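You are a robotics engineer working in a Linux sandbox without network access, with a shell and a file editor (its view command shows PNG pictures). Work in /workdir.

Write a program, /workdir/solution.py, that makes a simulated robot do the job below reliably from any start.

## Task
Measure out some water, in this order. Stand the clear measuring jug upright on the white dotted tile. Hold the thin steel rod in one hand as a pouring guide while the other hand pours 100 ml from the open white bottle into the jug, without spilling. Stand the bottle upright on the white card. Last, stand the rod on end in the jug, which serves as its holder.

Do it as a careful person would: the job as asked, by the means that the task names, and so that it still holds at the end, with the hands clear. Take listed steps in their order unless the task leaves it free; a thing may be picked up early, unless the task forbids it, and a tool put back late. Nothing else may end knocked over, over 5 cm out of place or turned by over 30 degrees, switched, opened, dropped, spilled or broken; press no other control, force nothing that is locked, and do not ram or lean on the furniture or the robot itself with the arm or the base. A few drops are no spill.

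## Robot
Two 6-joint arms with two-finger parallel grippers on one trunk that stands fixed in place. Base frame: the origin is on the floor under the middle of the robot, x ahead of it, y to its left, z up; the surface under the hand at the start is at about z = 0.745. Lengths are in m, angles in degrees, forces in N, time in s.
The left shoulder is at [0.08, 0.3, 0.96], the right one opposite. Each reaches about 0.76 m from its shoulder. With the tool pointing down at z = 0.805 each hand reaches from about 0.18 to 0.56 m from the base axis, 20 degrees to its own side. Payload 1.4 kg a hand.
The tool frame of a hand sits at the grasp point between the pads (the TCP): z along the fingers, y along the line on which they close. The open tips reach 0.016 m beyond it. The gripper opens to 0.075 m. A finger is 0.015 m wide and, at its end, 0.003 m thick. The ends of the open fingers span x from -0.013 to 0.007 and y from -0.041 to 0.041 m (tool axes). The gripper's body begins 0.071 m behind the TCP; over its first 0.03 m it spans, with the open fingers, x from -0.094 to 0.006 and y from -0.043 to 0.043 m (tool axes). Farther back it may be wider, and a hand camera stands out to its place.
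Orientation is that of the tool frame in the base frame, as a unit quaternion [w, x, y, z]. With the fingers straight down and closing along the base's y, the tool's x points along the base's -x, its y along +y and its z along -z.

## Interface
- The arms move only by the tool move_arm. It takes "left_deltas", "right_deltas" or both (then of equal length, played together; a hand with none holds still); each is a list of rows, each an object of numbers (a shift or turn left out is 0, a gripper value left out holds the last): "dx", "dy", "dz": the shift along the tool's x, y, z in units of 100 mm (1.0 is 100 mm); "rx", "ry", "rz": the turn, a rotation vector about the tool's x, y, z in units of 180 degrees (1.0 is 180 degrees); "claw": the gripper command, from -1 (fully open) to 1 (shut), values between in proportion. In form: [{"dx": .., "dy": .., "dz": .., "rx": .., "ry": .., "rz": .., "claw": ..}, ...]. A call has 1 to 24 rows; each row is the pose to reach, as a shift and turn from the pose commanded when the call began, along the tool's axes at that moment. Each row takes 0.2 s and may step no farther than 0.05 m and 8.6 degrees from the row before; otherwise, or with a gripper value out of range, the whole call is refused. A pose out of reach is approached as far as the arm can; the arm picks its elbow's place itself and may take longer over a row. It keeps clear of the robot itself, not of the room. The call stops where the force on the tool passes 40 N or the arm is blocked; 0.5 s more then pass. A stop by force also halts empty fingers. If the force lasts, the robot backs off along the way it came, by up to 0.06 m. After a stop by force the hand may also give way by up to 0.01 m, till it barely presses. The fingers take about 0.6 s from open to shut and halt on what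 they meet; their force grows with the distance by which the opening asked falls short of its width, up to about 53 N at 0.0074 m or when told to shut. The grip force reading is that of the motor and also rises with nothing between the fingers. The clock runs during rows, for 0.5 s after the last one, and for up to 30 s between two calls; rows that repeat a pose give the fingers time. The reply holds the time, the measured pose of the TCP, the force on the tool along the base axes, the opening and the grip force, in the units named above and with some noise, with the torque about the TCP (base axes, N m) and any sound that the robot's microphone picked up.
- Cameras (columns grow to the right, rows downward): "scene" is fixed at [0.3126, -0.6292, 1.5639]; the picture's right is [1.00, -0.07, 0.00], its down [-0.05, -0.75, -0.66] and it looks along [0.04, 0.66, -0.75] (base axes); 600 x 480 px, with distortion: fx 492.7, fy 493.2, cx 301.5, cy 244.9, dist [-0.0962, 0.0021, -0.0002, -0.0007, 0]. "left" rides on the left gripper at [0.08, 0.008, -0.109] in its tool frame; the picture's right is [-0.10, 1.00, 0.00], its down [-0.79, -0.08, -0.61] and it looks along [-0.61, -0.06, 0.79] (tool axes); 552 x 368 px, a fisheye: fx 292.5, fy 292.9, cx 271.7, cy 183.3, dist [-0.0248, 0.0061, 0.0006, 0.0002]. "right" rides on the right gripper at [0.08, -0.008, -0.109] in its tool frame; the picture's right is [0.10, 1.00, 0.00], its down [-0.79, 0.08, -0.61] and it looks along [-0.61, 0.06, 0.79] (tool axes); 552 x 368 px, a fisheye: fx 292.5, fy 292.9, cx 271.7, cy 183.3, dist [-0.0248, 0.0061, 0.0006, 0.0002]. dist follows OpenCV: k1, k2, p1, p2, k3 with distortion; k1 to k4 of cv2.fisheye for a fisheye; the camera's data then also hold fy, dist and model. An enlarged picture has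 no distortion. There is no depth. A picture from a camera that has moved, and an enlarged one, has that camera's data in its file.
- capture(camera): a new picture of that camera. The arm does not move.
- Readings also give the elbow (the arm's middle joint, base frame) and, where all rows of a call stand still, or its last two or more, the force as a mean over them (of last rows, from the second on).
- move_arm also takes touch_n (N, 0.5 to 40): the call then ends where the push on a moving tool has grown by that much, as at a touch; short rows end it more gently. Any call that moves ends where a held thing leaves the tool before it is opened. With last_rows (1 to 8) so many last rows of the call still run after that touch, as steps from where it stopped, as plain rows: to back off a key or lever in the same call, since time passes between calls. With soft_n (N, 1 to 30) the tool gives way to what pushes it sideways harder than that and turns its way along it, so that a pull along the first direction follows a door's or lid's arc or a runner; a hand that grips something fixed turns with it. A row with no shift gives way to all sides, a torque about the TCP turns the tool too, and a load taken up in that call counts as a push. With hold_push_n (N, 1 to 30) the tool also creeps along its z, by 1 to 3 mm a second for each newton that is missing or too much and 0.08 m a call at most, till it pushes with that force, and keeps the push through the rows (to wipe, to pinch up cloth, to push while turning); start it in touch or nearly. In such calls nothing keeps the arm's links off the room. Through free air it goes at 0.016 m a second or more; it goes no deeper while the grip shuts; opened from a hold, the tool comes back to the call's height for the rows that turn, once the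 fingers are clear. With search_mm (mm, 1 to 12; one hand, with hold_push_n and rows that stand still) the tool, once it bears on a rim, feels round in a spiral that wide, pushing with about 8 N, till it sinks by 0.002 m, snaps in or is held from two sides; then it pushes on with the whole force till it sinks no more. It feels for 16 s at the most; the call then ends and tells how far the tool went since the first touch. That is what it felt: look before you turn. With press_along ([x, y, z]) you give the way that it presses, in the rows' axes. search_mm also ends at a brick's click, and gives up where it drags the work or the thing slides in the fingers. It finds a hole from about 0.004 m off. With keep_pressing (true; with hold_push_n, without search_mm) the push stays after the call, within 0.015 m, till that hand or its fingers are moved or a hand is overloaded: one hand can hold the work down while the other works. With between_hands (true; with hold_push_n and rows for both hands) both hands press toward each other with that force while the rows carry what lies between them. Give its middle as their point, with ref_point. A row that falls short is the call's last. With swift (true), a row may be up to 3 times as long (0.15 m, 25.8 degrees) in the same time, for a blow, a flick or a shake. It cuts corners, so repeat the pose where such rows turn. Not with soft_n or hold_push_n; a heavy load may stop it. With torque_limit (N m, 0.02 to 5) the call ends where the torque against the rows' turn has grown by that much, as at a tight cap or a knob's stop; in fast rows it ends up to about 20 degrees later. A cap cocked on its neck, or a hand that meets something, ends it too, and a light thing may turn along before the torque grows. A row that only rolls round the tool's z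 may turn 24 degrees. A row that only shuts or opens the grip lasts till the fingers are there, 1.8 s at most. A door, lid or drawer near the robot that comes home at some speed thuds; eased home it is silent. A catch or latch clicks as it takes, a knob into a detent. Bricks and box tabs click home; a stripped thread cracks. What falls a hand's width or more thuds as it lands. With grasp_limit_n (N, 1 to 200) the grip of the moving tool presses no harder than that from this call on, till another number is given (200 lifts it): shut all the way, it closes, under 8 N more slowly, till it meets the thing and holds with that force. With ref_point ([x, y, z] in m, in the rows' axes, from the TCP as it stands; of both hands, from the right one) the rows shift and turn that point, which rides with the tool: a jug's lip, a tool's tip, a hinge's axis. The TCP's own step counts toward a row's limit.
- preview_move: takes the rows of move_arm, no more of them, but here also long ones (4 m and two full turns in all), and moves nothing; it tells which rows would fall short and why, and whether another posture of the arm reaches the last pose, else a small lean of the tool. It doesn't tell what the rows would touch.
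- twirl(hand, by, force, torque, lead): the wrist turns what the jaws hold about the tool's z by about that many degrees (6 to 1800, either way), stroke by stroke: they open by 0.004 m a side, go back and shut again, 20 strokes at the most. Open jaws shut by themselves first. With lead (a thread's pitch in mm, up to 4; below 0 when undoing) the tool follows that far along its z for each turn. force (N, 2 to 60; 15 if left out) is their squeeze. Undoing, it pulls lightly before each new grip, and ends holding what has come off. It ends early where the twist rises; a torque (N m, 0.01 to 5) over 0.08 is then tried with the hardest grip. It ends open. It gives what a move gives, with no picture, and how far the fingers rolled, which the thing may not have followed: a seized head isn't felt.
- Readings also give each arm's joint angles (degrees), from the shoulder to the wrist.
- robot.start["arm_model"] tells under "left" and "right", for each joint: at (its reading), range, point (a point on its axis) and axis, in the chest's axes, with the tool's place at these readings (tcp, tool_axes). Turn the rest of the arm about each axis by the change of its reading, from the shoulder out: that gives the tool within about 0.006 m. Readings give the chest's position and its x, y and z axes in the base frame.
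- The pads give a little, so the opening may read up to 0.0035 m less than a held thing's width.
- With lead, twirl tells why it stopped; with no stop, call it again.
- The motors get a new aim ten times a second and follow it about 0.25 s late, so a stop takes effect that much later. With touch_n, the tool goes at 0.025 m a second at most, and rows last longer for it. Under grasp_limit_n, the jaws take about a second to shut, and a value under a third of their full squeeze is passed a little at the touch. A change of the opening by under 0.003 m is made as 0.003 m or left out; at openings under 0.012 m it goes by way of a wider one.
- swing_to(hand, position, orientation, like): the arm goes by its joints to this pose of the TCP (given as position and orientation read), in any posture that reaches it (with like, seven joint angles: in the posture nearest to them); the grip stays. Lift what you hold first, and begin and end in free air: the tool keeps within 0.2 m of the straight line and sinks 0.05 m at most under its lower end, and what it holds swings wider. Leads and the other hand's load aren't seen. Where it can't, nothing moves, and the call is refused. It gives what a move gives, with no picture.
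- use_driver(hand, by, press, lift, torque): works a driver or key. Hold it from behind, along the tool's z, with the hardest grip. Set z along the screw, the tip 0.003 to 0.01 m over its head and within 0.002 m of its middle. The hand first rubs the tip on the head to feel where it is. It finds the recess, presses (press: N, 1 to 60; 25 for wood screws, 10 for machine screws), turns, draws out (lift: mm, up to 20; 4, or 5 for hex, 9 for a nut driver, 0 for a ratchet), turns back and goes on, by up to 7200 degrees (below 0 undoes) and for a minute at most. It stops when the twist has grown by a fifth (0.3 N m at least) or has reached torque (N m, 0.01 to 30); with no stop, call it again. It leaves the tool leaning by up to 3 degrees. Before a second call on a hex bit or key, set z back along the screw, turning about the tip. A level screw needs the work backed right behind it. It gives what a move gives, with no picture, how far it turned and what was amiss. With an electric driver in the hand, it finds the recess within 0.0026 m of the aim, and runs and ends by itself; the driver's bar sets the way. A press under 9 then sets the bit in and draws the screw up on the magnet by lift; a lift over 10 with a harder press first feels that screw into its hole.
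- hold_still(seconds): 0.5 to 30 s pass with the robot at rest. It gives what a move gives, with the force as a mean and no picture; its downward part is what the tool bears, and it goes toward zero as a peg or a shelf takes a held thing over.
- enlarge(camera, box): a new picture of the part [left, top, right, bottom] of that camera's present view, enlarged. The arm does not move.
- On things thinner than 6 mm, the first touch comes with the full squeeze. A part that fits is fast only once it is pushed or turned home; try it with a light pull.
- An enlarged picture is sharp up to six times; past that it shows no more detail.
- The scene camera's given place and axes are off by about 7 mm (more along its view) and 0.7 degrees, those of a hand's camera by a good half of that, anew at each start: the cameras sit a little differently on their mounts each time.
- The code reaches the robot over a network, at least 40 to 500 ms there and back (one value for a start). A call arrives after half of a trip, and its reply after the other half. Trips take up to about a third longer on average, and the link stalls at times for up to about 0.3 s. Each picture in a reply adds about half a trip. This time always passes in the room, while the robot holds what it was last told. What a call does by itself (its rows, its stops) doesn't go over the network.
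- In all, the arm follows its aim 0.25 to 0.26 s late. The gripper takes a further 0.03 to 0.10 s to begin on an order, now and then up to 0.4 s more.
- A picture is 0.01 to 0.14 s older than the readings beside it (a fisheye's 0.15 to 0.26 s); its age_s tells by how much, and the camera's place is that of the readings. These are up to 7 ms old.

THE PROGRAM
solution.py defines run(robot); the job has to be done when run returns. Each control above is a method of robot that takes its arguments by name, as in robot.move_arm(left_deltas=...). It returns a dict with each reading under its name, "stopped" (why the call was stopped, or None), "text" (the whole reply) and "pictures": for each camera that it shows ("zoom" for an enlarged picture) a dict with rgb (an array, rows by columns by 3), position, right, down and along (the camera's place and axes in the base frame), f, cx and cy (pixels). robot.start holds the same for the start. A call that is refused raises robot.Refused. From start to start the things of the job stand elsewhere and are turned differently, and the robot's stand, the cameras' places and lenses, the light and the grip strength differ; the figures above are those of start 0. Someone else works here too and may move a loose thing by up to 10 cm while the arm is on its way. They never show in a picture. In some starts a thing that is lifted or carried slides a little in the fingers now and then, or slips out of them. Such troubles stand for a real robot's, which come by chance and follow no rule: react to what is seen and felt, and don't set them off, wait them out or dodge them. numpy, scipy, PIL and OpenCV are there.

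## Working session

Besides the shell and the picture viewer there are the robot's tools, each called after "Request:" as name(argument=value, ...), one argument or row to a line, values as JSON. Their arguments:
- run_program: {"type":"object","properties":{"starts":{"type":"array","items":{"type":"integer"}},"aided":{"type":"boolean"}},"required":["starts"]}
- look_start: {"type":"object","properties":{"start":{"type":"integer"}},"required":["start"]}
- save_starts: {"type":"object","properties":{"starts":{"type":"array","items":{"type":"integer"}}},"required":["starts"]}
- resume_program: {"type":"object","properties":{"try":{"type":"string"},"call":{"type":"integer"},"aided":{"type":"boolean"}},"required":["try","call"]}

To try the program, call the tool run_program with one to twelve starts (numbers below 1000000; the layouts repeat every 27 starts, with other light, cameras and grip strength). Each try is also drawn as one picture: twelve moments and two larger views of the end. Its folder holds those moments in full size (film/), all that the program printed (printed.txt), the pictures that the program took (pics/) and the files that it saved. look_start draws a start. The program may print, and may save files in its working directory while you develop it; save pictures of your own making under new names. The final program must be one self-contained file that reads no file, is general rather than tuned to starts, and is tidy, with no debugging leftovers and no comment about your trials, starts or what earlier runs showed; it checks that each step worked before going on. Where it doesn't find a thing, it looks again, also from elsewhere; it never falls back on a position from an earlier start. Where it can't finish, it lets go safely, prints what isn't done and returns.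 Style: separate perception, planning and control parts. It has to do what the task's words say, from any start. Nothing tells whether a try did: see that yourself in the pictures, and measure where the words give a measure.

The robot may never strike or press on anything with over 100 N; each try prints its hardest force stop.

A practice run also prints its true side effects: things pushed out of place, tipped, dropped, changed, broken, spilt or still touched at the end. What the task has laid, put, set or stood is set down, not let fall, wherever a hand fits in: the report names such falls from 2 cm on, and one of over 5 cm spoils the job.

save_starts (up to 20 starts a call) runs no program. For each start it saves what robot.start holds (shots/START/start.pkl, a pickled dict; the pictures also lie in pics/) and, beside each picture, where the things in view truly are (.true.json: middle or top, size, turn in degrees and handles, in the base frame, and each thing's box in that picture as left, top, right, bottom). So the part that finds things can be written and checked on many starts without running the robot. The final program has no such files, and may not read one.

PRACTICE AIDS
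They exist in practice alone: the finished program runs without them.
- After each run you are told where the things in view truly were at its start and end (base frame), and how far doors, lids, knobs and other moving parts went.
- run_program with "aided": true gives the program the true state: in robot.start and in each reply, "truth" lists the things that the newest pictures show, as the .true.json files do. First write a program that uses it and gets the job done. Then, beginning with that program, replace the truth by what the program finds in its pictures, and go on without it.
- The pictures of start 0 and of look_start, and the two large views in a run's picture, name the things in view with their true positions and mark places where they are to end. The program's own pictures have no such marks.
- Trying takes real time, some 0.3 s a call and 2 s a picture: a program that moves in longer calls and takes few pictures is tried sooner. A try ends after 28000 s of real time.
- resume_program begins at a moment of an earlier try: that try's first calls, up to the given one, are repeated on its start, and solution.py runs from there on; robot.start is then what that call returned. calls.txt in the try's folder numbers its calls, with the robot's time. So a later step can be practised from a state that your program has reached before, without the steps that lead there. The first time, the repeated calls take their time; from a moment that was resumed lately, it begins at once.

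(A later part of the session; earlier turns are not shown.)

```bash
cd /workdir && ls && wc -l src/* dev/rec.py && cat mk.sh && cat src/00_head.py src/10_geometry.py src/20_model.py src/25_things.py
```

```text
dev
exp
mk.sh
pics
runs
shots
solution.py
src
start0
    22 src/00_head.py
   117 src/10_geometry.py
   136 src/20_model.py
    85 src/25_things.py
   107 src/30_views.py
   108 src/32_tile.py
    94 src/34_outlines.py
   217 src/36_finding.py
    74 src/38_water.py
   232 src/40_planning.py
   261 src/44_moves.py
   162 src/50_control.py
   294 src/54_cell.py
   296 src/60_task.py
    58 dev/rec.py
  2263 total
#!/bin/bash
# usage: mk.sh [extra files...]  -> solution.py (dev build with recorder)
cd /workdir; cat src/[0-6]*.py "$@" dev/rec.py > solution.py; python3 -c "import ast;ast.parse(open('solution.py').read())"
"""Measure 100 ml of water into a jug, with a steel rod as a pouring guide.

Parts: geometry, arm model, perception, planning, control, and the job itself.
Lengths are in metres and angles in radians; poses are 4 x 4 matrices in the base frame.
"""
import math
from dataclasses import dataclass, field

import cv2
import numpy as np
from scipy import ndimage
from scipy.optimize import least_squares
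from scipy.spatial.transform import Rotation

rad = np.radians
RANDOM = np.random.default_rng(0)


class Trouble(Exception):
    """A step did not work out."""


# ======================================================================================
# Geometry
# ======================================================================================

UP = np.array([0.0, 0.0, 1.0])
X, Y, Z = 0, 1, 2


def norm(v):
    return np.linalg.norm(v, axis=-1)


def unit(v):
    v = np.asarray(v, float)
    return v / np.maximum(norm(v), 1e-12)[..., None]


def wrap(angle):
    return (angle + math.pi) % (2 * math.pi) - math.pi


def heading(angle):
    """Level unit vector(s) at this angle from the x axis."""
    return np.stack([np.cos(angle), np.sin(angle), np.zeros_like(angle, float)], -1)


def shift(v):
    v = np.asarray(v, float)
    out = np.broadcast_to(np.eye(4), v.shape[:-1] + (4, 4)).copy()
    out[..., :3, 3] = v
    return out


def turn(axis, angle):
    """Rotation(s) about a coordinate axis."""
    out = np.broadcast_to(np.eye(4), np.shape(angle) + (4, 4)).copy()
    j, k = (axis + 1) % 3, (axis + 2) % 3
    out[..., j, j] = out[..., k, k] = np.cos(angle)
    out[..., k, j] = np.sin(angle)
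    out[..., j, k] = -np.sin(angle)
    return out


def twist(rotation_vector, translation=(0.0, 0.0, 0.0)):
    out = shift(translation)
    out[..., :3, :3] = Rotation.from_rotvec(np.array(rotation_vector, float)).as_matrix()
    return out


def rotation_vector(pose):
    return Rotation.from_matrix(pose[..., :3, :3]).as_rotvec()


def yaw_of(pose):
    return math.atan2(pose[1, 0], pose[0, 0])


def tilt_of(pose):
    """Angle of the pose's z axis from the vertical."""
    return np.arccos(np.clip(pose[..., 2, 2], -1, 1))


def raised(pose, height):
    return shift(height * UP) @ pose


def backed(pose, distance):
    return pose @ shift(-distance * UP)


def inverse(pose):
    return np.linalg.inv(pose)


def apply(pose, points):
    return np.asarray(points, float) @ pose[:3, :3].T + pose[:3, 3]


def difference(a, b):
    """Turn and shift that take pose b to pose a, along the base axes."""
    return rotation_vector(a @ inverse(b)), a[..., :3, 3] - b[..., :3, 3]


def blend(a, b, share):
    (spin, way), share = difference(b, a), np.asarray(share)[..., None]
    out = twist(spin * share, 0 * way * share) @ a
    out[..., :3, 3] = a[..., :3, 3] + way * share
    return out


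def line(a, b, step=0.01, swing=rad(3)):
    """Poses along the straight way from a to b, without a itself."""
    spin, way = difference(b, a)
    count = max(1, math.ceil(max(norm(way) / step, norm(spin) / swing)))
    return blend(a, b, np.arange(1, count + 1) / count)


def polyline(poses, step=0.01, swing=rad(3)):
    return np.concatenate([line(a, b, step, swing) for a, b in zip(poses, poses[1:])])


def grid(*axes):
    """All combinations of the given values, one flat array for each axis."""
    return [a.ravel() for a in np.meshgrid(*axes, indexing="ij")]


def ring(centre, radius, count=24):
    return np.asarray(centre, float) + radius * heading(np.arange(count) * 2 * math.pi / count)


def sheet(pose, reach, step):
    """Square array of points in the xy plane of this pose."""
    ticks = np.arange(-round(reach / step), round(reach / step) + 1) * step
    x, y = np.meshgrid(ticks, ticks)
    return apply(pose, np.stack([x, y, 0 * x], -1))


# ======================================================================================
# Arm model
# ======================================================================================

SIDES = {"left": 1, "right": -1}
FULL_GAP = 0.075
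# Joints: base yaw, shoulder, elbow, wrist pitch, wrist yaw, roll.
JOINT_PLACES = np.array([[0, 0, 0], [0.02, 0, 0], [0, 0, 0.264], [0.245, 0, 0.06], [0.074, 0, 0], [0, 0, 0]])
JOINT_AXES = (Z, Y, Y, Y, Z, X)
JOINT_ZEROS = np.array([0, 0, math.pi / 2, 0, 0, 0])
# The limits keep away from the stretched elbow and from the wrist's singular posture.
JOINT_LOW = rad([-140, -84, 34, -85, -77, -116])
JOINT_HIGH = rad([140, 114, 171, 85, 77, 116])
FLANGE_TO_TOOL = turn(Y, math.pi / 2) @ shift([0.044, 0, 0.1663])
LINK_MASSES = ((1, (0, 0, 0.13), 1.4), (2, (0.12, 0, 0.055), 1.0), (3, (0.06, 0, 0.05), 0.45),
               (4, (0, 0, 0), 0.4), (5, (-0.044, 0, -0.1), 0.7))
JOINT_FLEX = rad([0, 0.036, 0, 0.39, 0, 0])  # per N m
JOINT_PLAY = rad([0, 0.21, 0.2, 0.12, 0.17, 0])
# Expected size of the errors: base turn and shift, joint zeros, camera turn and shift.
ERROR_SIZES = np.r_[rad([0.3, 1, 0.6]), 0.014, 0.004, 0.004, rad([0.1, 0.6, 0.8, 3, 2, 3]),
                    rad([0.3, 0.3, 0.3]), 0.003, 0.003, 0.005]


def tool_pose(position, azimuth, pitch, roll=0.0):
    """Tool that points towards the azimuth, pitched down; at roll 0 its camera is on the lower side."""
    return shift(position) @ turn(Z, azimuth) @ turn(Y, pitch) @ turn(X, roll) @ turn(Y, math.pi / 2)


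def link_frames(base, joints):
    """Frames of the six links, the last being the tool: (..., 6, 4, 4)."""
    joints = np.asarray(joints) - JOINT_ZEROS
    frames, frame = [], base
    for i in range(6):
        frame = frame @ shift(JOINT_PLACES[i]) @ turn(JOINT_AXES[i], joints[..., i])
        frames.append(frame)
    frames[-1] = frames[-1] @ FLANGE_TO_TOOL
    return np.stack(frames, -3)


def solve_joints(base, tool):
    """Closed-form inverse kinematics with the elbow up; NaN where the arm is too short."""
    flange = inverse(base) @ tool @ inverse(FLANGE_TO_TOOL)
    yaw = np.arctan2(flange[..., 1, 3], flange[..., 0, 3])
    flange = turn(Z, -yaw) @ flange
    pitch = np.arctan2(-flange[..., 2, 0], flange[..., 0, 0])
    wrist_yaw = np.arcsin(np.clip(flange[..., 1, 0], -1, 1))
    rest = turn(Z, -wrist_yaw) @ turn(Y, -pitch) @ flange
    roll = np.arctan2(rest[..., 2, 1], rest[..., 1, 1])
    out = flange[..., 0, 3] - JOINT_PLACES[1, 0] - JOINT_PLACES[4, 0] * np.cos(pitch)
    high = flange[..., 2, 3] + JOINT_PLACES[4, 0] * np.sin(pitch)
    upper, fore = norm(JOINT_PLACES[2]), norm(JOINT_PLACES[3])
    cosine = (out ** 2 + high ** 2 - upper ** 2 - fore ** 2) / (2 * upper * fore)
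    bend = np.arccos(np.where(np.abs(cosine) <= 1, cosine, np.nan))
    shoulder = np.arctan2(out, high) - np.arctan2(fore * np.sin(bend), upper + fore * np.cos(bend))
    elbow = bend + math.atan2(JOINT_PLACES[3, 2], JOINT_PLACES[3, 0])
    return np.stack([yaw, shoulder, elbow, wrap(pitch - shoulder - elbow + math.pi / 2), wrist_yaw, roll], -1)


class ArmModel:
    """Relates what an arm reads to where it truly is."""

    def __init__(self, name, camera_mount):
        self.name = name
        self.read_base = shift([0.06, 0.3 * SIDES[name], 0.96])
        self.read_mount = camera_mount
        self.set_errors(np.zeros(len(ERROR_SIZES)))

    def set_errors(self, errors):
        self.errors = errors
        self.base = self.read_base @ twist(errors[0:3], errors[3:6])
        self.zeros = errors[6:12]
        self.mount = self.read_mount @ twist(errors[12:15], errors[15:18])

    def sag(self, joints):
        frames = link_frames(self.read_base, joints)
        torque = np.zeros(np.shape(joints))
        for link, centre, mass in LINK_MASSES:
            place = frames[..., link, :3, :3] @ np.array(centre, float) + frames[..., link, :3, 3]
            for i in range(1, min(link, 4) + 1):
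                moment = np.cross(place - frames[..., i, :3, 3], -9.81 * mass * UP)
                torque[..., i] += (moment * frames[..., i, :3, JOINT_AXES[i]]).sum(-1)
        return JOINT_FLEX * torque + JOINT_PLAY * np.tanh(torque / 0.08)

    def true_joints(self, read_tool):
        joints = solve_joints(self.read_base, read_tool)
        return joints + self.zeros + self.sag(joints)

    def read_tool(self, joints):
        joints = joints - self.zeros
        return link_frames(self.read_base, joints - self.sag(joints))[..., 5, :, :]

    def frames(self, joints):
        return link_frames(self.base, joints)

    def tool(self, joints):
        return self.frames(joints)[..., 5, :, :]

    def solve(self, tool):
        return solve_joints(self.base, tool)

    def slack(self, joints):
        """Angle left to the nearest joint limit; negative if out of reach."""
        joints = joints - self.zeros
        return np.nan_to_num(np.minimum(joints - JOINT_LOW, JOINT_HIGH - joints).min(-1), nan=-1.0)


def calibrate(models, sightings):
    """Fit the arms' errors to sightings of the tile's dots, each a view and the pose found in it.

    Returns the pose of the dots, up to a half turn, and each sighting's misfit.
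    """
    first = sightings[0][1]
    joints, in_camera = [], []
    for view, pose in sightings:
        read = solve_joints(view.model.read_base, view.read_tool)
        joints.append(read + view.model.sag(read))
        in_camera.append(inverse(view.pose) @ pose @ turn(Z, 0.0 if pose[:3, 0] @ first[:3, 0] > 0 else math.pi))
    joints, in_camera = np.array(joints), np.array(in_camera)

    def dots_pose(values):
        return shift([values[-3], values[-2], TILE_TOP]) @ turn(Z, values[-1])

    def misfits(values):
        rows = np.zeros((len(sightings), 6))
        for model, errors in zip(models, values[:-3].reshape(len(models), -1)):
            model.set_errors(errors * ERROR_SIZES)
            own = np.array([view.model is model for view, _ in sightings])
            spin, way = difference(model.tool(joints[own] + model.zeros) @ model.mount @ in_camera[own], dots_pose(values))
            rows[own] = np.c_[spin / rad(0.13), way / 0.0007]
        return rows

    guess = np.r_[np.zeros(len(ERROR_SIZES) * len(models)), first[:2, 3], yaw_of(first)]
    values = least_squares(lambda v: np.r_[misfits(v).ravel(), v[:-3]], guess, x_scale="jac").x
    return dots_pose(values), np.sqrt((misfits(values) ** 2).mean(1))


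# ======================================================================================
# The things. Each has its frame at the middle of its foot, with z upward when it stands.
# ======================================================================================

BENCH, BENCH_DEPTH = 0.745, 0.42
TILE_TOP = BENCH + 0.016
CARD_TOP = BENCH + 0.002
CARD_HALF = np.array([0.0635, 0.038])
CAP_RADIUS = 0.018

# The jug's x axis points to its handle.
JUG_HEIGHT, JUG_FLOOR, JUG_FOOT, JUG_RIM = 0.145, 0.003, 0.0495, 0.06
JUG_TAPER = math.atan2(JUG_RIM - JUG_FOOT, JUG_HEIGHT)
JUG_OUTLINE = np.array([(0, 0), (JUG_FOOT, 0), (JUG_RIM, JUG_HEIGHT)])
JUG_FITTINGS = np.array([(-0.06, 0, 0.136, 0.012), (0.068, 0, 0.133, 0.011), (0.082, 0, 0.133, 0.011)]
                        + [(0.094, 0, z, 0.012) for z in np.linspace(0.038, 0.128, 7)])

BOTTLE_HEIGHT, BOTTLE_RADIUS, BOTTLE_LIP = 0.188, 0.034, 0.014
BOTTLE_BALLS = np.array([(0, 0, z, 0.035) for z in np.linspace(0.035, 0.124, 5)]
                        + [(0, 0, 0.15, 0.022), (0, 0, 0.172, 0.018)]
                        + [(0.024 * math.cos(a), 0.024 * math.sin(a), 0.011, 0.011) for a in np.arange(8) * math.pi / 4])

# The rod's foot is its thick end.
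ROD_LENGTH, ROD_FOOT, ROD_RADIUS = 0.15, 0.009, 0.0055
ROD_PINCH, PAD_DEPTH = 0.13, 0.0095  # where along it the rod is pinched, and how far beyond the TCP
ROD_BALLS = np.array([(0, 0, z, 0.01 if z < 0.03 else 0.0065) for z in np.linspace(0.007, 0.145, 18)])


def jug_radius(height):
    return JUG_FOOT + height * math.tan(JUG_TAPER)


JUG_BALLS = np.vstack([JUG_FITTINGS, [(*point, 0.012) for z in (0.012, 0.05, 0.09, 0.133)
                                      for point in ring([0, 0, z], jug_radius(z) - 0.01, 14)]])
HEIGHTS = {"jug": JUG_HEIGHT, "bottle": BOTTLE_HEIGHT, "rod": ROD_LENGTH}
BALLS = {"jug": JUG_BALLS, "bottle": BOTTLE_BALLS, "rod": ROD_BALLS}


def lying_rod(middle, yaw):
    """Pose of the rod on the bench, with its thin end towards the yaw."""
    pose = turn(Z, yaw) @ shift([0, 0, BENCH + 0.0074]) @ turn(Y, rad(91.6)) @ shift([0, 0, -ROD_LENGTH / 2])
    pose[..., :2, 3] += np.asarray(middle)[..., :2]
    return pose


def leaning_rod(place, bearing, lean):
    """Pose of the rod on the floor of a jug whose foot is level with this place, leaning towards the bearing."""
    return shift(place + JUG_FLOOR * UP) @ turn(Z, bearing) @ shift([ROD_FOOT, 0, 0]) @ turn(Y, lean) @ shift([-ROD_FOOT, 0, 0])


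def middle_of(name, pose):
    return apply(pose, HEIGHTS.get(name, 0) / 2 * UP)


def apart(name, pose, other):
    return norm(middle_of(name, pose) - middle_of(name, other))


def placed(pose, balls):
    return np.c_[apply(pose, balls[:, :3]), balls[:, 3]]


@dataclass
class Scene:
    """Where things were last seen."""
    bench_edge: float = 0.19
    poses: dict = field(default_factory=dict)

    def __getitem__(self, name):
        return self.poses[name]

    def place(self, name):
        return self.poses[name][:3, 3]

    def dots(self):
        return self.poses["tile"] @ shift(-TILE_MIDDLE)

    def landing(self, name, pose):
        """Where a thing comes to rest if it falls straight down from this pose."""
        if name == "rod":
            return lying_rod(middle_of(name, pose), math.atan2(pose[1, 2], pose[0, 2]))
        over_tile = norm((pose[:3, 3] - self.place("tile"))[:2]) < 0.045
        return shift([*pose[:2, 3], TILE_TOP if over_tile else BENCH]) @ turn(Z, yaw_of(pose))
```

```bash
cd /workdir && cat src/40_planning.py src/44_moves.py
```

```text
# ======================================================================================
# Planning: free space
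# ======================================================================================

# The arm as balls (x, y, z, radius) in the frames of its links.
LINK_BALLS = {1: [(0, 0, z, 0.038) for z in (0.1, 0.16, 0.22)],
              2: [(0, 0, 0, 0.05), (0.04, 0, 0.05, 0.045)] + [(x, 0, 0.06, 0.036) for x in (0.09, 0.14, 0.19, 0.245)],
              3: [(0.04, 0, 0.03, 0.035), (0.074, 0, 0.065, 0.04)]}
PALM_BALLS = ([(-0.044, 0, z, 0.032) for z in (-0.166, -0.135, -0.105)]
              + [(0.09, 0, -0.122, 0.023), (0.055, 0, -0.122, 0.01), (0.02, 0, -0.122, 0.01)]
              + [(x, y, -0.08, 0.019) for x in (-0.011, -0.044, -0.077) for y in (-0.027, 0, 0.027)])
FINGER_BALLS = [(0, 0.002, 0.01, 0.007), (-0.003, 0.004, -0.002, 0.009), (-0.006, 0.006, -0.016, 0.012),
                (-0.006, 0.011, -0.036, 0.014), (-0.027, 0.008, -0.03, 0.014), (-0.006, 0.014, -0.055, 0.016),
                (-0.035, 0.014, -0.052, 0.016), (-0.06, 0.016, -0.052, 0.013), (-0.085, 0.018, -0.053, 0.011)]


def hand_balls(gap):
    return np.array(PALM_BALLS + [(x, side * (gap / 2 + y), z, r) for side in (-1, 1) for x, y, z, r in FINGER_BALLS])


def arm_balls(frames, hand):
    """Centres (..., n, 3) and radii of the balls that stand for the arm and for the hand with its load."""
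    centres, radii = [], []
    for link, balls in [*LINK_BALLS.items(), (5, hand)]:
        balls, frame = np.array(balls, float), frames[..., link, :, :]
        centres.append(balls[:, :3] @ np.swapaxes(frame[..., :3, :3], -1, -2) + frame[..., None, :3, 3])
        radii.append(balls[:, 3])
    return np.concatenate(centres, -2), np.concatenate(radii)


def block(low, high):
    """An obstacle is a function that gives the distance of points from it."""
    middle, half = (np.array(high) + low) / 2, (np.array(high) - low) / 2

    def distance(points):
        out = np.abs(points - middle) - half
        return norm(np.maximum(out, 0)) + np.minimum(out.max(-1), 0)
    return distance


def post(place, radius, top):
    def distance(points):
        out = np.stack([norm(points[..., :2] - place[:2]) - radius, points[..., 2] - top], -1)
        return norm(np.maximum(out, 0)) + np.minimum(out.max(-1), 0)
    return distance


def cluster(balls):
    centres, radii = balls[:, :3], balls[:, 3]

    def distance(points):
        square = (points ** 2).sum(-1)[..., None] - 2 * points @ centres.T + (centres ** 2).sum(-1)
        return (np.sqrt(np.maximum(square, 0)) - radii).min(-1)
    return distance


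def shell(pose, outline):
    """A thin wall that comes from turning an outline of (radius, height) points about the z axis."""
    back, starts, steps = inverse(pose), outline[:-1], np.diff(outline, axis=0)

    def distance(points):
        local = apply(back, points)
        off = np.stack([norm(local[..., :2]), local[..., 2]], -1)[..., None, :] - starts
        share = np.clip((off * steps).sum(-1) / (steps ** 2).sum(-1), 0, 1)
        return norm(off - share[..., None] * steps).min(-1)
    return distance


def widened(obstacle, margin):
    return lambda points: obstacle(points) - margin


def bench_top(points):
    return points[..., 2] - BENCH


def furniture(bench_edge):
    """The robot's stand and mast, and the wall and the wall cupboard behind the bench's front edge."""
    return [block([-0.08, -0.44, 0], [0.175, 0.44, 0.86]), post(np.array([-0.047, 0]), 0.035, 2.0),
            block([bench_edge + 0.44, -2, 0], [2, 2, 2]), block([bench_edge + 0.2, -0.08, 1.145], [2, 2, 2])]


def obstacles(scene, without=()):
    out = [bench_top, *furniture(scene.bench_edge)]
    for name, pose in scene.poses.items():
        if name in without:
            continue
        if name == "jug":
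            out += [shell(pose, JUG_OUTLINE), cluster(placed(pose, JUG_FITTINGS))]
        elif name == "bottle":
            out.append(widened(cluster(placed(pose, BOTTLE_BALLS)), 0.005))
        elif name == "rod":
            out.append(cluster(placed(pose, ROD_BALLS)))
        elif name in ("tile", "cap"):
            out.append(post(pose[:3, 3], 0.07 if name == "tile" else CAP_RADIUS, TILE_TOP))
    return out


def connect(start, goal, stops, free):
    """A way to the goal through one of the stops, or else two, along which each leg is free; or None."""
    early, late = [], []
    for stop in stops:
        leaves, arrives = free(start, stop), free(stop, goal)
        if leaves and arrives:
            return [stop, goal]
        early += [stop] * bool(leaves)
        late += [stop] * bool(arrives)
    return next(([first, second, goal] for first in early[:20] for second in late[:20] if free(first, second)), None)


def in_sight(eyes, targets, blockers):
    """For each eye and target, whether nothing lies between them."""
    share = np.linspace(0.04, 0.9, 24)[:, None]
    points = eyes[:, None, None] * share + np.asarray(targets)[:, None] * (1 - share)
    return np.min([blocker(points).min(-1) for blocker in blockers], 0) > 0.002


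class Space:
    """What one arm, with a given hand and load, may do among obstacles."""

    def __init__(self, model, hand, obstacles):
        self.model, self.hand, self.obstacles = model, hand, obstacles

    def clearance(self, joints):
        """Distance from the nearest obstacle; negative where the posture is out of reach."""
        joints = np.asarray(joints)
        reached = self.model.slack(joints) >= 0
        out = np.full(joints.shape[:-1], -1.0)
        if reached.any():
            frames = self.model.frames(joints[reached])
            centres, radii = arm_balls(frames, self.hand)
            # The base joint would have to race if the wrist came close to its axis.
            off_axis = (frames[:, 4, :3, 3] - frames[:, 0, :3, 3])[:, None] @ frames[:, 0, :3, :1]
            out[reached] = np.min([off_axis.ravel() - 0.07]
                                  + [(obstacle(centres) - radii).min(-1) for obstacle in self.obstacles], 0)
        return out

    def room(self, tools):
        """How much room there is at these poses of the tool, both from obstacles and from joint limits."""
        joints = self.model.solve(tools)
        return np.minimum(self.clearance(joints), 0.2 * self.model.slack(joints))

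    def room_to_approach(self, tools, distance):
        return np.min([self.room(backed(tools, share * distance)) for share in (0, 0.5, 1)], 0)

    def with_hand(self, gap, load=np.empty((0, 4))):
        return Space(self.model, np.vstack([hand_balls(gap), load]), self.obstacles)

    def with_obstacles(self, *more):
        return Space(self.model, self.hand, [*self.obstacles, *more])

    def as_obstacle(self, joints):
        return cluster(np.c_[arm_balls(self.model.frames(joints), self.hand)])

    def level_way(self, start, goal, margin=0.012):
        """Poses of the tool that lead from start to goal, turning about the vertical only, or None."""
        ends = self.room(np.array([start, goal])) - 0.002

        def free(a, b):
            tools = line(a, b, 0.015, rad(6))
            allowed = [end + 0.1 * norm(tools[:, :3, 3] - at[:3, 3]) for end, at in zip(ends, (start, goal))]
            return (self.room(tools) >= np.minimum(margin, np.minimum(*allowed))).all()

        if ends.min() < -0.02:
            return None
        if free(start, goal):
            return [goal]
        count = 1200
        spread = RANDOM.uniform(0.2, 1, (count, 1))
        away = spread * RANDOM.normal(size=(count, 3)) * [0.1, 0.1, 0.05]
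        away[:, 2] = np.abs(away[:, 2])
        stops = shift(away) @ blend(start, goal, RANDOM.uniform(0, 1, count))
        stops[:, :3, :3] = (turn(Z, spread[:, 0] * RANDOM.normal(0, 0.5, count)) @ stops)[:, :3, :3]
        stops = stops[self.room(stops) >= margin + 0.002]
        detour = sum(norm(stops[:, :3, 3] - end[:3, 3]) for end in (start, goal)) + stops[:, 2, 3]
        return connect(start, goal, stops[np.argsort(detour)][:250], free)

    def route(self, start, goal, margin=0.025):
        """Joint postures that lead from start to goal, or None."""
        start = np.clip(start, JOINT_LOW + self.model.zeros + 1e-6, JOINT_HIGH + self.model.zeros - 1e-6)
        ends = self.clearance([start, goal]) - 0.002

        def free(a, b):
            joints = np.linspace(a, b, int(np.abs(b - a).max() / 0.04) + 2)
            allowed = [end + 0.04 * np.abs(joints - at).max(1) for end, at in zip(ends, (start, goal))]
            return (self.clearance(joints) >= np.minimum(margin, np.minimum(*allowed))).all()

        if free(start, goal):
            return [goal]
        spread = RANDOM.uniform(0.1, 0.9, (500, 1))
        stops = start + (goal - start) * RANDOM.uniform(0, 1, (500, 1)) + spread * RANDOM.normal(size=(500, 6))
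        stops = stops[self.clearance(stops) >= margin]
        stops = stops[np.argsort(norm(stops - start) + norm(stops - goal))]
        return connect(start, goal, stops, free)

    def viewpoints(self, target, radius, distances, elevations, margin=0.03):
        """Postures from which a ball round the target shows whole, beyond the fingertips."""
        count = 6000
        distance, elevation = RANDOM.uniform(*distances, count), RANDOM.uniform(*elevations, count)
        azimuth, spin = RANDOM.uniform(-math.pi, math.pi, (2, count))
        spare = np.maximum(rad(14) - radius / distance, 0)
        across, down = RANDOM.uniform(-0.4, 0.4, count), rad(-22) + spare * RANDOM.uniform(-1, 1, count)
        cameras = (tool_pose(target, azimuth, elevation, spin) @ shift(np.outer(-distance, UP))
                   @ turn(Y, -across) @ turn(X, down))
        joints = self.model.solve(cameras @ inverse(self.model.mount))
        return joints[self.clearance(joints) >= margin]


def varied(postures, start, count):
    """Postures as unlike each other as may be, in an order that makes for short ways."""
    chosen = [postures[norm(postures - start).argmin()]]
    weights = np.array([1, 1.5, 1.5, 1.2, 1.2, 0.6])
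    while len(chosen) < count:
        chosen.append(postures[np.min([norm((postures - c) * weights) for c in chosen], 0).argmax()])
    tour = [start]
    while chosen:
        tour.append(chosen.pop(int(np.argmin([np.abs(c - tour[-1]).max() for c in chosen]))))
    return tour[1:]


def arm_views(model, postures, start, target, count):
    """Postures, each near the one before, from which the target is seen closely and from different sides."""
    rays = (model.tool(postures) @ model.mount)[:, :3, 3] - target
    chosen, apart = [], np.full(len(postures), rad(45))
    for _ in range(min(count, len(postures))):
        index = (4 * apart - 4 * norm(rays) - 2 * np.abs(unit(rays)[:, 2] - 0.8) - 0.4 * np.abs(postures - start).max(1)).argmax()
        apart = np.minimum(apart, np.arccos(np.clip(unit(rays) @ unit(rays[index]), -1, 1)))
        start = postures[index]
        chosen.append(start)
    return chosen


# ======================================================================================
# Planning: the moves of the job
# ======================================================================================

CARRY = 0.028  # things are carried this far above what they stand on
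OPENING = {"jug": 0.035, "bottle": FULL_GAP, "rod": 0.03}
WIDTH = {"jug": 0.008, "bottle": 2 * BOTTLE_RADIUS, "rod": 2 * ROD_RADIUS}
APPROACH = {"jug": 0.06, "bottle": 0.07, "rod": 0.06}
ROD_IN_LINE = shift([0, 0, PAD_DEPTH + ROD_PINCH]) @ turn(Y, math.pi)  # the rod's pose in the hand that guides
ROD_ENTRY = 0.06  # the rod goes this far along its axis to come to the bottle's lip
ROD_RELEASE = 0.022  # the opening that lets go of it inside the jug
# Grasps of the bottle, the handiest first: pitch, height, roll.
BOTTLE_GRASPS = ((25, 0.08, 0), (20, 0.085, 0), (30, 0.09, 0), (15, 0.09, 0), (40, 0.085, 0), (25, 0.085, 180), (35, 0.08, 180))
POUR_TILTS = rad([0, 25, 45, 68, 83, 98])


def best_first(scores, count):
    """Indices of the best scores, as far as they are positive."""
    order = np.argsort(-scores.ravel())[:count]
    return [np.unravel_index(k, scores.shape) for k in order if scores.flat[k] > 0]


def liking(room, wish, ample=0.025):
    """Score that is positive where there is any room, and weighs more room against other wishes."""
    return np.where(room > 0.002, 1 + np.minimum(room, ample) / ample + 0.1 * wish, 0)


def loaded(space, name, in_hand):
    return space.with_hand(WIDTH[name], placed(in_hand, BALLS[name]))


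def plan_jug_grasp(space, jug, target):
    """Score and pose (in the jug's frame) of the best pinch on the rim that can take the jug to the target."""
    angle, side, pitch = grid(rad(np.r_[-135:-44:15, 45:136:15]), (-1, 1), rad([30, 45, 60, 75, 90]))
    height = JUG_HEIGHT - 0.015
    grasps = (turn(Z, angle) @ shift([jug_radius(height), 0, height]) @ turn(Y, JUG_TAPER)
              @ tool_pose([0, 0, 0], side * math.pi / 2, pitch))
    room = space.with_hand(OPENING["jug"]).room_to_approach(jug @ grasps, APPROACH["jug"])
    found = []
    for index in best_first(liking(room, pitch - np.abs(np.cos(angle))), 30):
        plan = plan_set_down(space, "jug", inverse(grasps[index]), raised(jug, CARRY) @ grasps[index], target, False)
        if plan:
            found.append((plan[0] + liking(room[index], pitch[index] - abs(math.cos(angle[index]))), grasps[index]))
    for score, grasp in sorted(found, key=lambda entry: -entry[0])[:6]:
        if plan_set_down(space, "jug", inverse(grasp), raised(jug, CARRY) @ grasp, target):
            return score, grasp
    return None


def plan_set_down(space, name, in_hand, start, target, with_way=True):
    """Score, final pose of the tool and the way to above it, for standing a held thing on the target."""
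    yaws = rad(np.arange(-180, 180, 7.5))
    tools = shift(target) @ turn(Z, yaws) @ inverse(in_hand)
    carrying = loaded(space, name, in_hand)
    room = np.minimum(space.with_hand(OPENING[name]).room_to_approach(tools, APPROACH[name]),
                      carrying.room(raised(tools, CARRY)))
    # The jug's handle is to point away from where the bottle will pour.
    wish = np.minimum(3 * np.cos(yaws - rad(90)), 0.5) if name == "jug" else 0
    scores = liking(room, wish - norm(difference(tools, start)[0]), 0.02)
    for index in best_first(scores, 8)[::2]:
        way = carrying.level_way(start, raised(tools[index], CARRY)) if with_way else []
        if way is not None:
            return scores[index], tools[index], way
    return None


def rod_pinch(rods, pitch, roll):
    """Tool that pinches the rod, pitched towards its foot, with the fingers closing level."""
    azimuth = np.arctan2(-rods[..., 1, 2], -rods[..., 0, 2])
    return backed(tool_pose(rods[..., :3, 3] + ROD_PINCH * rods[..., :3, 2], azimuth, pitch, roll), PAD_DEPTH)


def rod_raising(rods, pitch, roll, count):
    """Poses of the tool that swing a loosely pinched rod into line with the fingers.

    The rod's foot stays on the bench while its other end is lifted and the hand then tips over.
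    """
    top, stage = rad(42), np.linspace(0, 2, count)
    rises, pitches = np.interp(stage, [0, 1], [0, top]), np.interp(stage, [0, 1, 2], [pitch, math.pi / 2, top])
    lifted = rods[..., None, :, :] @ shift([ROD_FOOT, 0, 0]) @ turn(Y, -rises) @ shift([-ROD_FOOT, 0, 0])
    return rod_pinch(lifted, pitches, roll)


def room_to_pinch(space, tools):
    """The room for pinching the lying rod, for which the fingertips go down to the bench."""
    above = space.with_hand(OPENING["rod"]).room_to_approach(raised(tools, 0.014), APPROACH["rod"])
    return np.minimum(above, 0.2 * space.model.slack(space.model.solve(tools)))


def room_to_raise(space, rods, pitch, roll):
    tools = rod_raising(rods, pitch, roll, 7)
    after = np.concatenate([tools[..., 1:, :, :], raised(tools[..., -1:, :, :], CARRY)], -3)
    return np.minimum(room_to_pinch(space, tools[..., 0, :, :]), space.with_hand(WIDTH["rod"]).room(after).min(-1))


ROD_GRASPS = list(zip(*grid(rad([90, 78, 102]), (0, math.pi))))


def plan_rod_raising(space, rod):
    """Poses of the tool from the pinch to the raised rod, or None if there is no room for that where it lies."""
    scores = np.array([liking(room_to_raise(space, rod, pitch, roll) - 0.003, -8 * abs(pitch - math.pi / 2), 0.008)
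                       for pitch, roll in ROD_GRASPS])
    return rod_raising(rod, *ROD_GRASPS[scores.argmax()], 25) if scores.max() > 0 else None


def plan_rod_shift(space, scene):
    """Pinch on the rod, and the way to a place on the bench where there is room to raise it; or None."""
    rod = scene["rod"]
    x, y, yaw = grid(scene.bench_edge + np.arange(0.08, 0.32, 0.04), np.arange(0.05, 0.42, 0.04), rad(np.arange(0, 360, 20)))
    places = lying_rod(np.c_[x, y], yaw)
    room = np.maximum(*(room_to_raise(space, places, math.pi / 2, roll) for roll in (0, math.pi)))
    ends = places[:, None] @ np.array([(0, 0, 0, 1), (0, 0, ROD_LENGTH, 1)])[:, :, None]
    room = np.where(ends[:, :, 0, 0].min(1) > scene.bench_edge + 0.05, room, 0)
    for pitch, roll in ROD_GRASPS + [(rad(66), 0), (rad(114), math.pi)]:
        pinch, tools = rod_pinch(rod, pitch, roll), rod_pinch(places, pitch, roll)
        if room_to_pinch(space, pinch) < 0.003:
            continue
        carrying = loaded(space, "rod", inverse(pinch) @ rod)
        spin, way = difference(tools, pinch)
        fits = np.min([room, room_to_pinch(space, tools), carrying.room(raised(tools, 0.012))], 0)
        for index in best_first(liking(fits - 0.006, -norm(spin) - 8 * norm(way), 0.004), 10):
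            way = carrying.level_way(raised(pinch, CARRY), raised(tools[index], CARRY))
            if way:
                return pinch, tools[index], way
    return None


def plan_rod_rest(space, jug, in_hand):
    """Poses of the tool with the rod over the jug's mouth, and standing inside it, about to lean on the wall; or None."""
    lean, bearing, gap, spin = grid(rad([11, 15, 19, 24]), rad(np.arange(0, 360, 20)), (0.01, 0.014, 0.02), rad(np.arange(0, 360, 20)))
    out = JUG_RIM - ROD_RADIUS - gap - (JUG_HEIGHT - JUG_FLOOR) * np.tan(lean)
    tools = leaning_rod(jug[:3, 3] + out[:, None] * heading(bearing), bearing, lean) @ turn(Z, spin) @ inverse(in_hand)
    carrying = loaded(space, "rod", in_hand)
    room = np.minimum(space.with_hand(ROD_RELEASE).room_to_approach(tools, APPROACH["rod"]), carrying.room(raised(tools, CARRY)))
    for more in rad([0, 10, 20]):
        mouth = jug[:3, 3] + (JUG_HEIGHT + 0.012) * UP + (out - 0.08 * more)[:, None] * heading(bearing)
        entries = leaning_rod(mouth, bearing, lean + more) @ turn(Z, spin) @ inverse(in_hand)
        scores = liking(np.minimum(room, carrying.room(entries) - 0.006), -60 * lean - 400 * gap + 40, 0.006)
        for index in best_first(scores, 20):
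            if carrying.room(line(entries[index], raised(tools[index], CARRY))).min() > 0.002:
                return entries[index], tools[index]
    return None


@dataclass
class Pour:
    """How the bottle is tipped over the jug."""
    mouth: np.ndarray  # the middle of the jug's mouth
    bearing: float  # the way in which the bottle points
    back: float  # how far its lip stays short of the middle

    def bottle(self, tilt):
        """The bottle's pose at this tilt; upright, it stands off beside the jug."""
        rise = np.interp(tilt, rad([0, 40, 68]), [0.01, 0.025, 0])
        clear = (self.height + rise) * np.sin(tilt) - (BOTTLE_RADIUS - BOTTLE_LIP + 0.012)
        back = np.maximum(JUG_RIM - clear / np.maximum(np.cos(tilt), 1e-3), self.back)
        return (shift(self.mouth) @ turn(Z, self.bearing) @ shift(np.stack([-back, 0 * back, self.height + rise], -1))
                @ turn(Y, tilt) @ shift([-BOTTLE_LIP, 0, -BOTTLE_HEIGHT]))

    @property
    def height(self):
        return (BOTTLE_RADIUS - BOTTLE_LIP + 0.012 + (JUG_RIM - self.back) * math.cos(rad(68))) / math.sin(rad(68))

    @property
    def lip(self):
        return self.mouth + self.height * UP - self.back * heading(self.bearing)


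def pours(space, jug, in_hand):
    """Ways of pouring, best first: score, the pour, and the bottle's pose in the hand turned about its axis to suit."""
    carrying, found = loaded(space, "bottle", in_hand), []
    across = math.atan2(*inverse(in_hand)[1::-1, 2])
    spins = rad(np.arange(-90, 91, 7.5))
    turned = in_hand @ turn(Z, across - spins + math.pi / 2)
    for bearing, back in zip(*grid(rad(np.arange(40, 171, 10)), (-0.012, 0.003, 0.018))):
        pour = Pour(jug[:3, 3] + JUG_HEIGHT * UP, bearing, back)
        room = carrying.room(pour.bottle(POUR_TILTS)[:, None] @ inverse(turned))
        scores = liking(room.min(0), -np.abs(spins - rad(20)), 0.012)
        found += [(scores[index], pour, turned[index]) for index in best_first(scores, 2)]
    return sorted(found, key=lambda entry: -entry[0])


def dots_in_sight(model, tools, dots, blockers):
    """How many of the tile's dots the hand's camera sees from these poses of the tool."""
    cameras = tools @ model.mount
    local = (dots - cameras[:, None, :3, 3]) @ cameras[:, :3, :3]
    in_picture = (np.abs(np.arctan2(local[..., :2], local[..., 2:])) < rad([46, 32])).all(-1)
    return (in_picture & in_sight(cameras[:, :3, 3], dots, blockers)).sum(-1)


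def guide_pose(pour, slant, veer, spin, below):
    """The rod just before the lip, with so much of it below, slanting so that the water falls onto it."""
    frame = shift(pour.lip + (ROD_RADIUS + 0.003) / np.cos(slant)[..., None] * heading(pour.bearing))
    return frame @ turn(Z, pour.bearing + veer) @ turn(Y, slant) @ turn(Z, spin) @ shift(np.outer(-below, UP))


def plan_guide(space, pouring, pour, bottle_in_hand, rod_in_hand, dots):
    """Score and pose of the hand that holds the rod to the bottle's lip and sees the dots under the jug."""
    slant, veer, spin, below = grid(rad([10, 18, 26, 34]), rad([-36, -18, 0, 18, 36]), rad(np.arange(0, 360, 15)), (0.084, 0.096))
    rods = guide_pose(pour, slant, veer, spin, below)
    tools = rods @ inverse(rod_in_hand)
    bottles = pour.bottle(POUR_TILTS)
    others = [pouring.as_obstacle(joints) for joints in pouring.model.solve(bottles @ inverse(bottle_in_hand))]
    room = loaded(space, "rod", rod_in_hand).room(tools)
    good = np.flatnonzero(room > 0.002)
    if len(good):
        room[good] = np.minimum(room[good], space.with_hand(WIDTH["rod"]).with_obstacles(*others).room(tools[good]))
    found = []
    for index in best_first(liking(room, -8 * slant - np.abs(veer), 0.007), 40):
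        blockers = [others[3], others[-1], cluster(placed(rods[index], ROD_BALLS)),
                    cluster(placed(tools[index], hand_balls(WIDTH["rod"])[len(PALM_BALLS):]))]
        seen = dots_in_sight(space.model, tools[index][None], dots, blockers)[0]
        if seen >= 14:
            found.append((liking(room[index], seen / 5 - 8 * slant[index] - abs(veer[index]), 0.007), tools[index]))
    return max(found, key=lambda entry: entry[0], default=None)


def plan_pour(guiding, pouring, jug, bottle_in_hand, rod_in_hand, dots):
    """The pour, the bottle's pose in the hand turned to suit it, and the pose of the hand with the rod; or None."""
    plans = []
    for score, pour, turned in pours(pouring, jug, bottle_in_hand)[:40]:
        guide = plan_guide(guiding, loaded(pouring, "bottle", turned), pour, turned, rod_in_hand, dots)
        if guide:
            plans.append((score + guide[0], pour, turned, guide[1]))
        if len(plans) >= 8:
            break
    return max(plans, key=lambda plan: plan[0])[1:] if plans else None


def plan_bottle_grasp(space, bottle, jug, card):
    """Pose of the tool for a grasp that will also do for pouring and for standing the bottle on the card; or None."""
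    yaws, plans = rad(np.arange(-180, 180, 5)), []
    for rank, (pitch, height, roll) in enumerate(BOTTLE_GRASPS):
        grasp = tool_pose(height * UP, 0, rad(pitch), rad(roll))
        tools = shift(bottle[:3, 3]) @ turn(Z, yaws) @ grasp
        room = space.with_hand(FULL_GAP).room_to_approach(tools, APPROACH["bottle"])
        joints = np.nan_to_num(space.model.solve(tools))
        scores = liking(room, -np.abs(joints[:, 4]) - 0.7 * rank, 0.015)
        if scores.max() > 0:
            tool = tools[scores.argmax()]
            can_pour = jug is None or len(pours(space, jug, inverse(grasp))) >= 6
            can_put = plan_set_down(space, "bottle", inverse(grasp), raised(tool, CARRY), card, False)
            plans.append((scores.max() + 4 * can_pour + (can_put[0] if can_put else -1), tool))
    return max(plans, key=lambda plan: plan[0])[1] if plans else None


def bottle_holds(tilts):
    """Millilitres that the bottle can hold at these tilts."""
    heights = np.arange(0.003, BOTTLE_HEIGHT, 0.002)
    radii = np.interp(heights, [0.126, 0.163], [BOTTLE_RADIUS - 0.001, BOTTLE_LIP - 0.001])
    level = ((BOTTLE_HEIGHT - heights) / np.tan(np.asarray(tilts))[..., None] - BOTTLE_LIP + 0.001) / radii
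    level = np.clip(level, -1, 1)
    return 1e6 * 0.002 * (radii ** 2 * (np.arccos(-level) + level * np.sqrt(1 - level ** 2))).sum(-1)


def tilt_to_pour(tilt, millilitres):
    """The tilt at which a bottle that is brim-full at this tilt has lost so much."""
    tilts = np.linspace(rad(30), POUR_TILTS[-1], 200)
    return float(np.interp(millilitres - bottle_holds(tilt), -bottle_holds(tilts), tilts))
```

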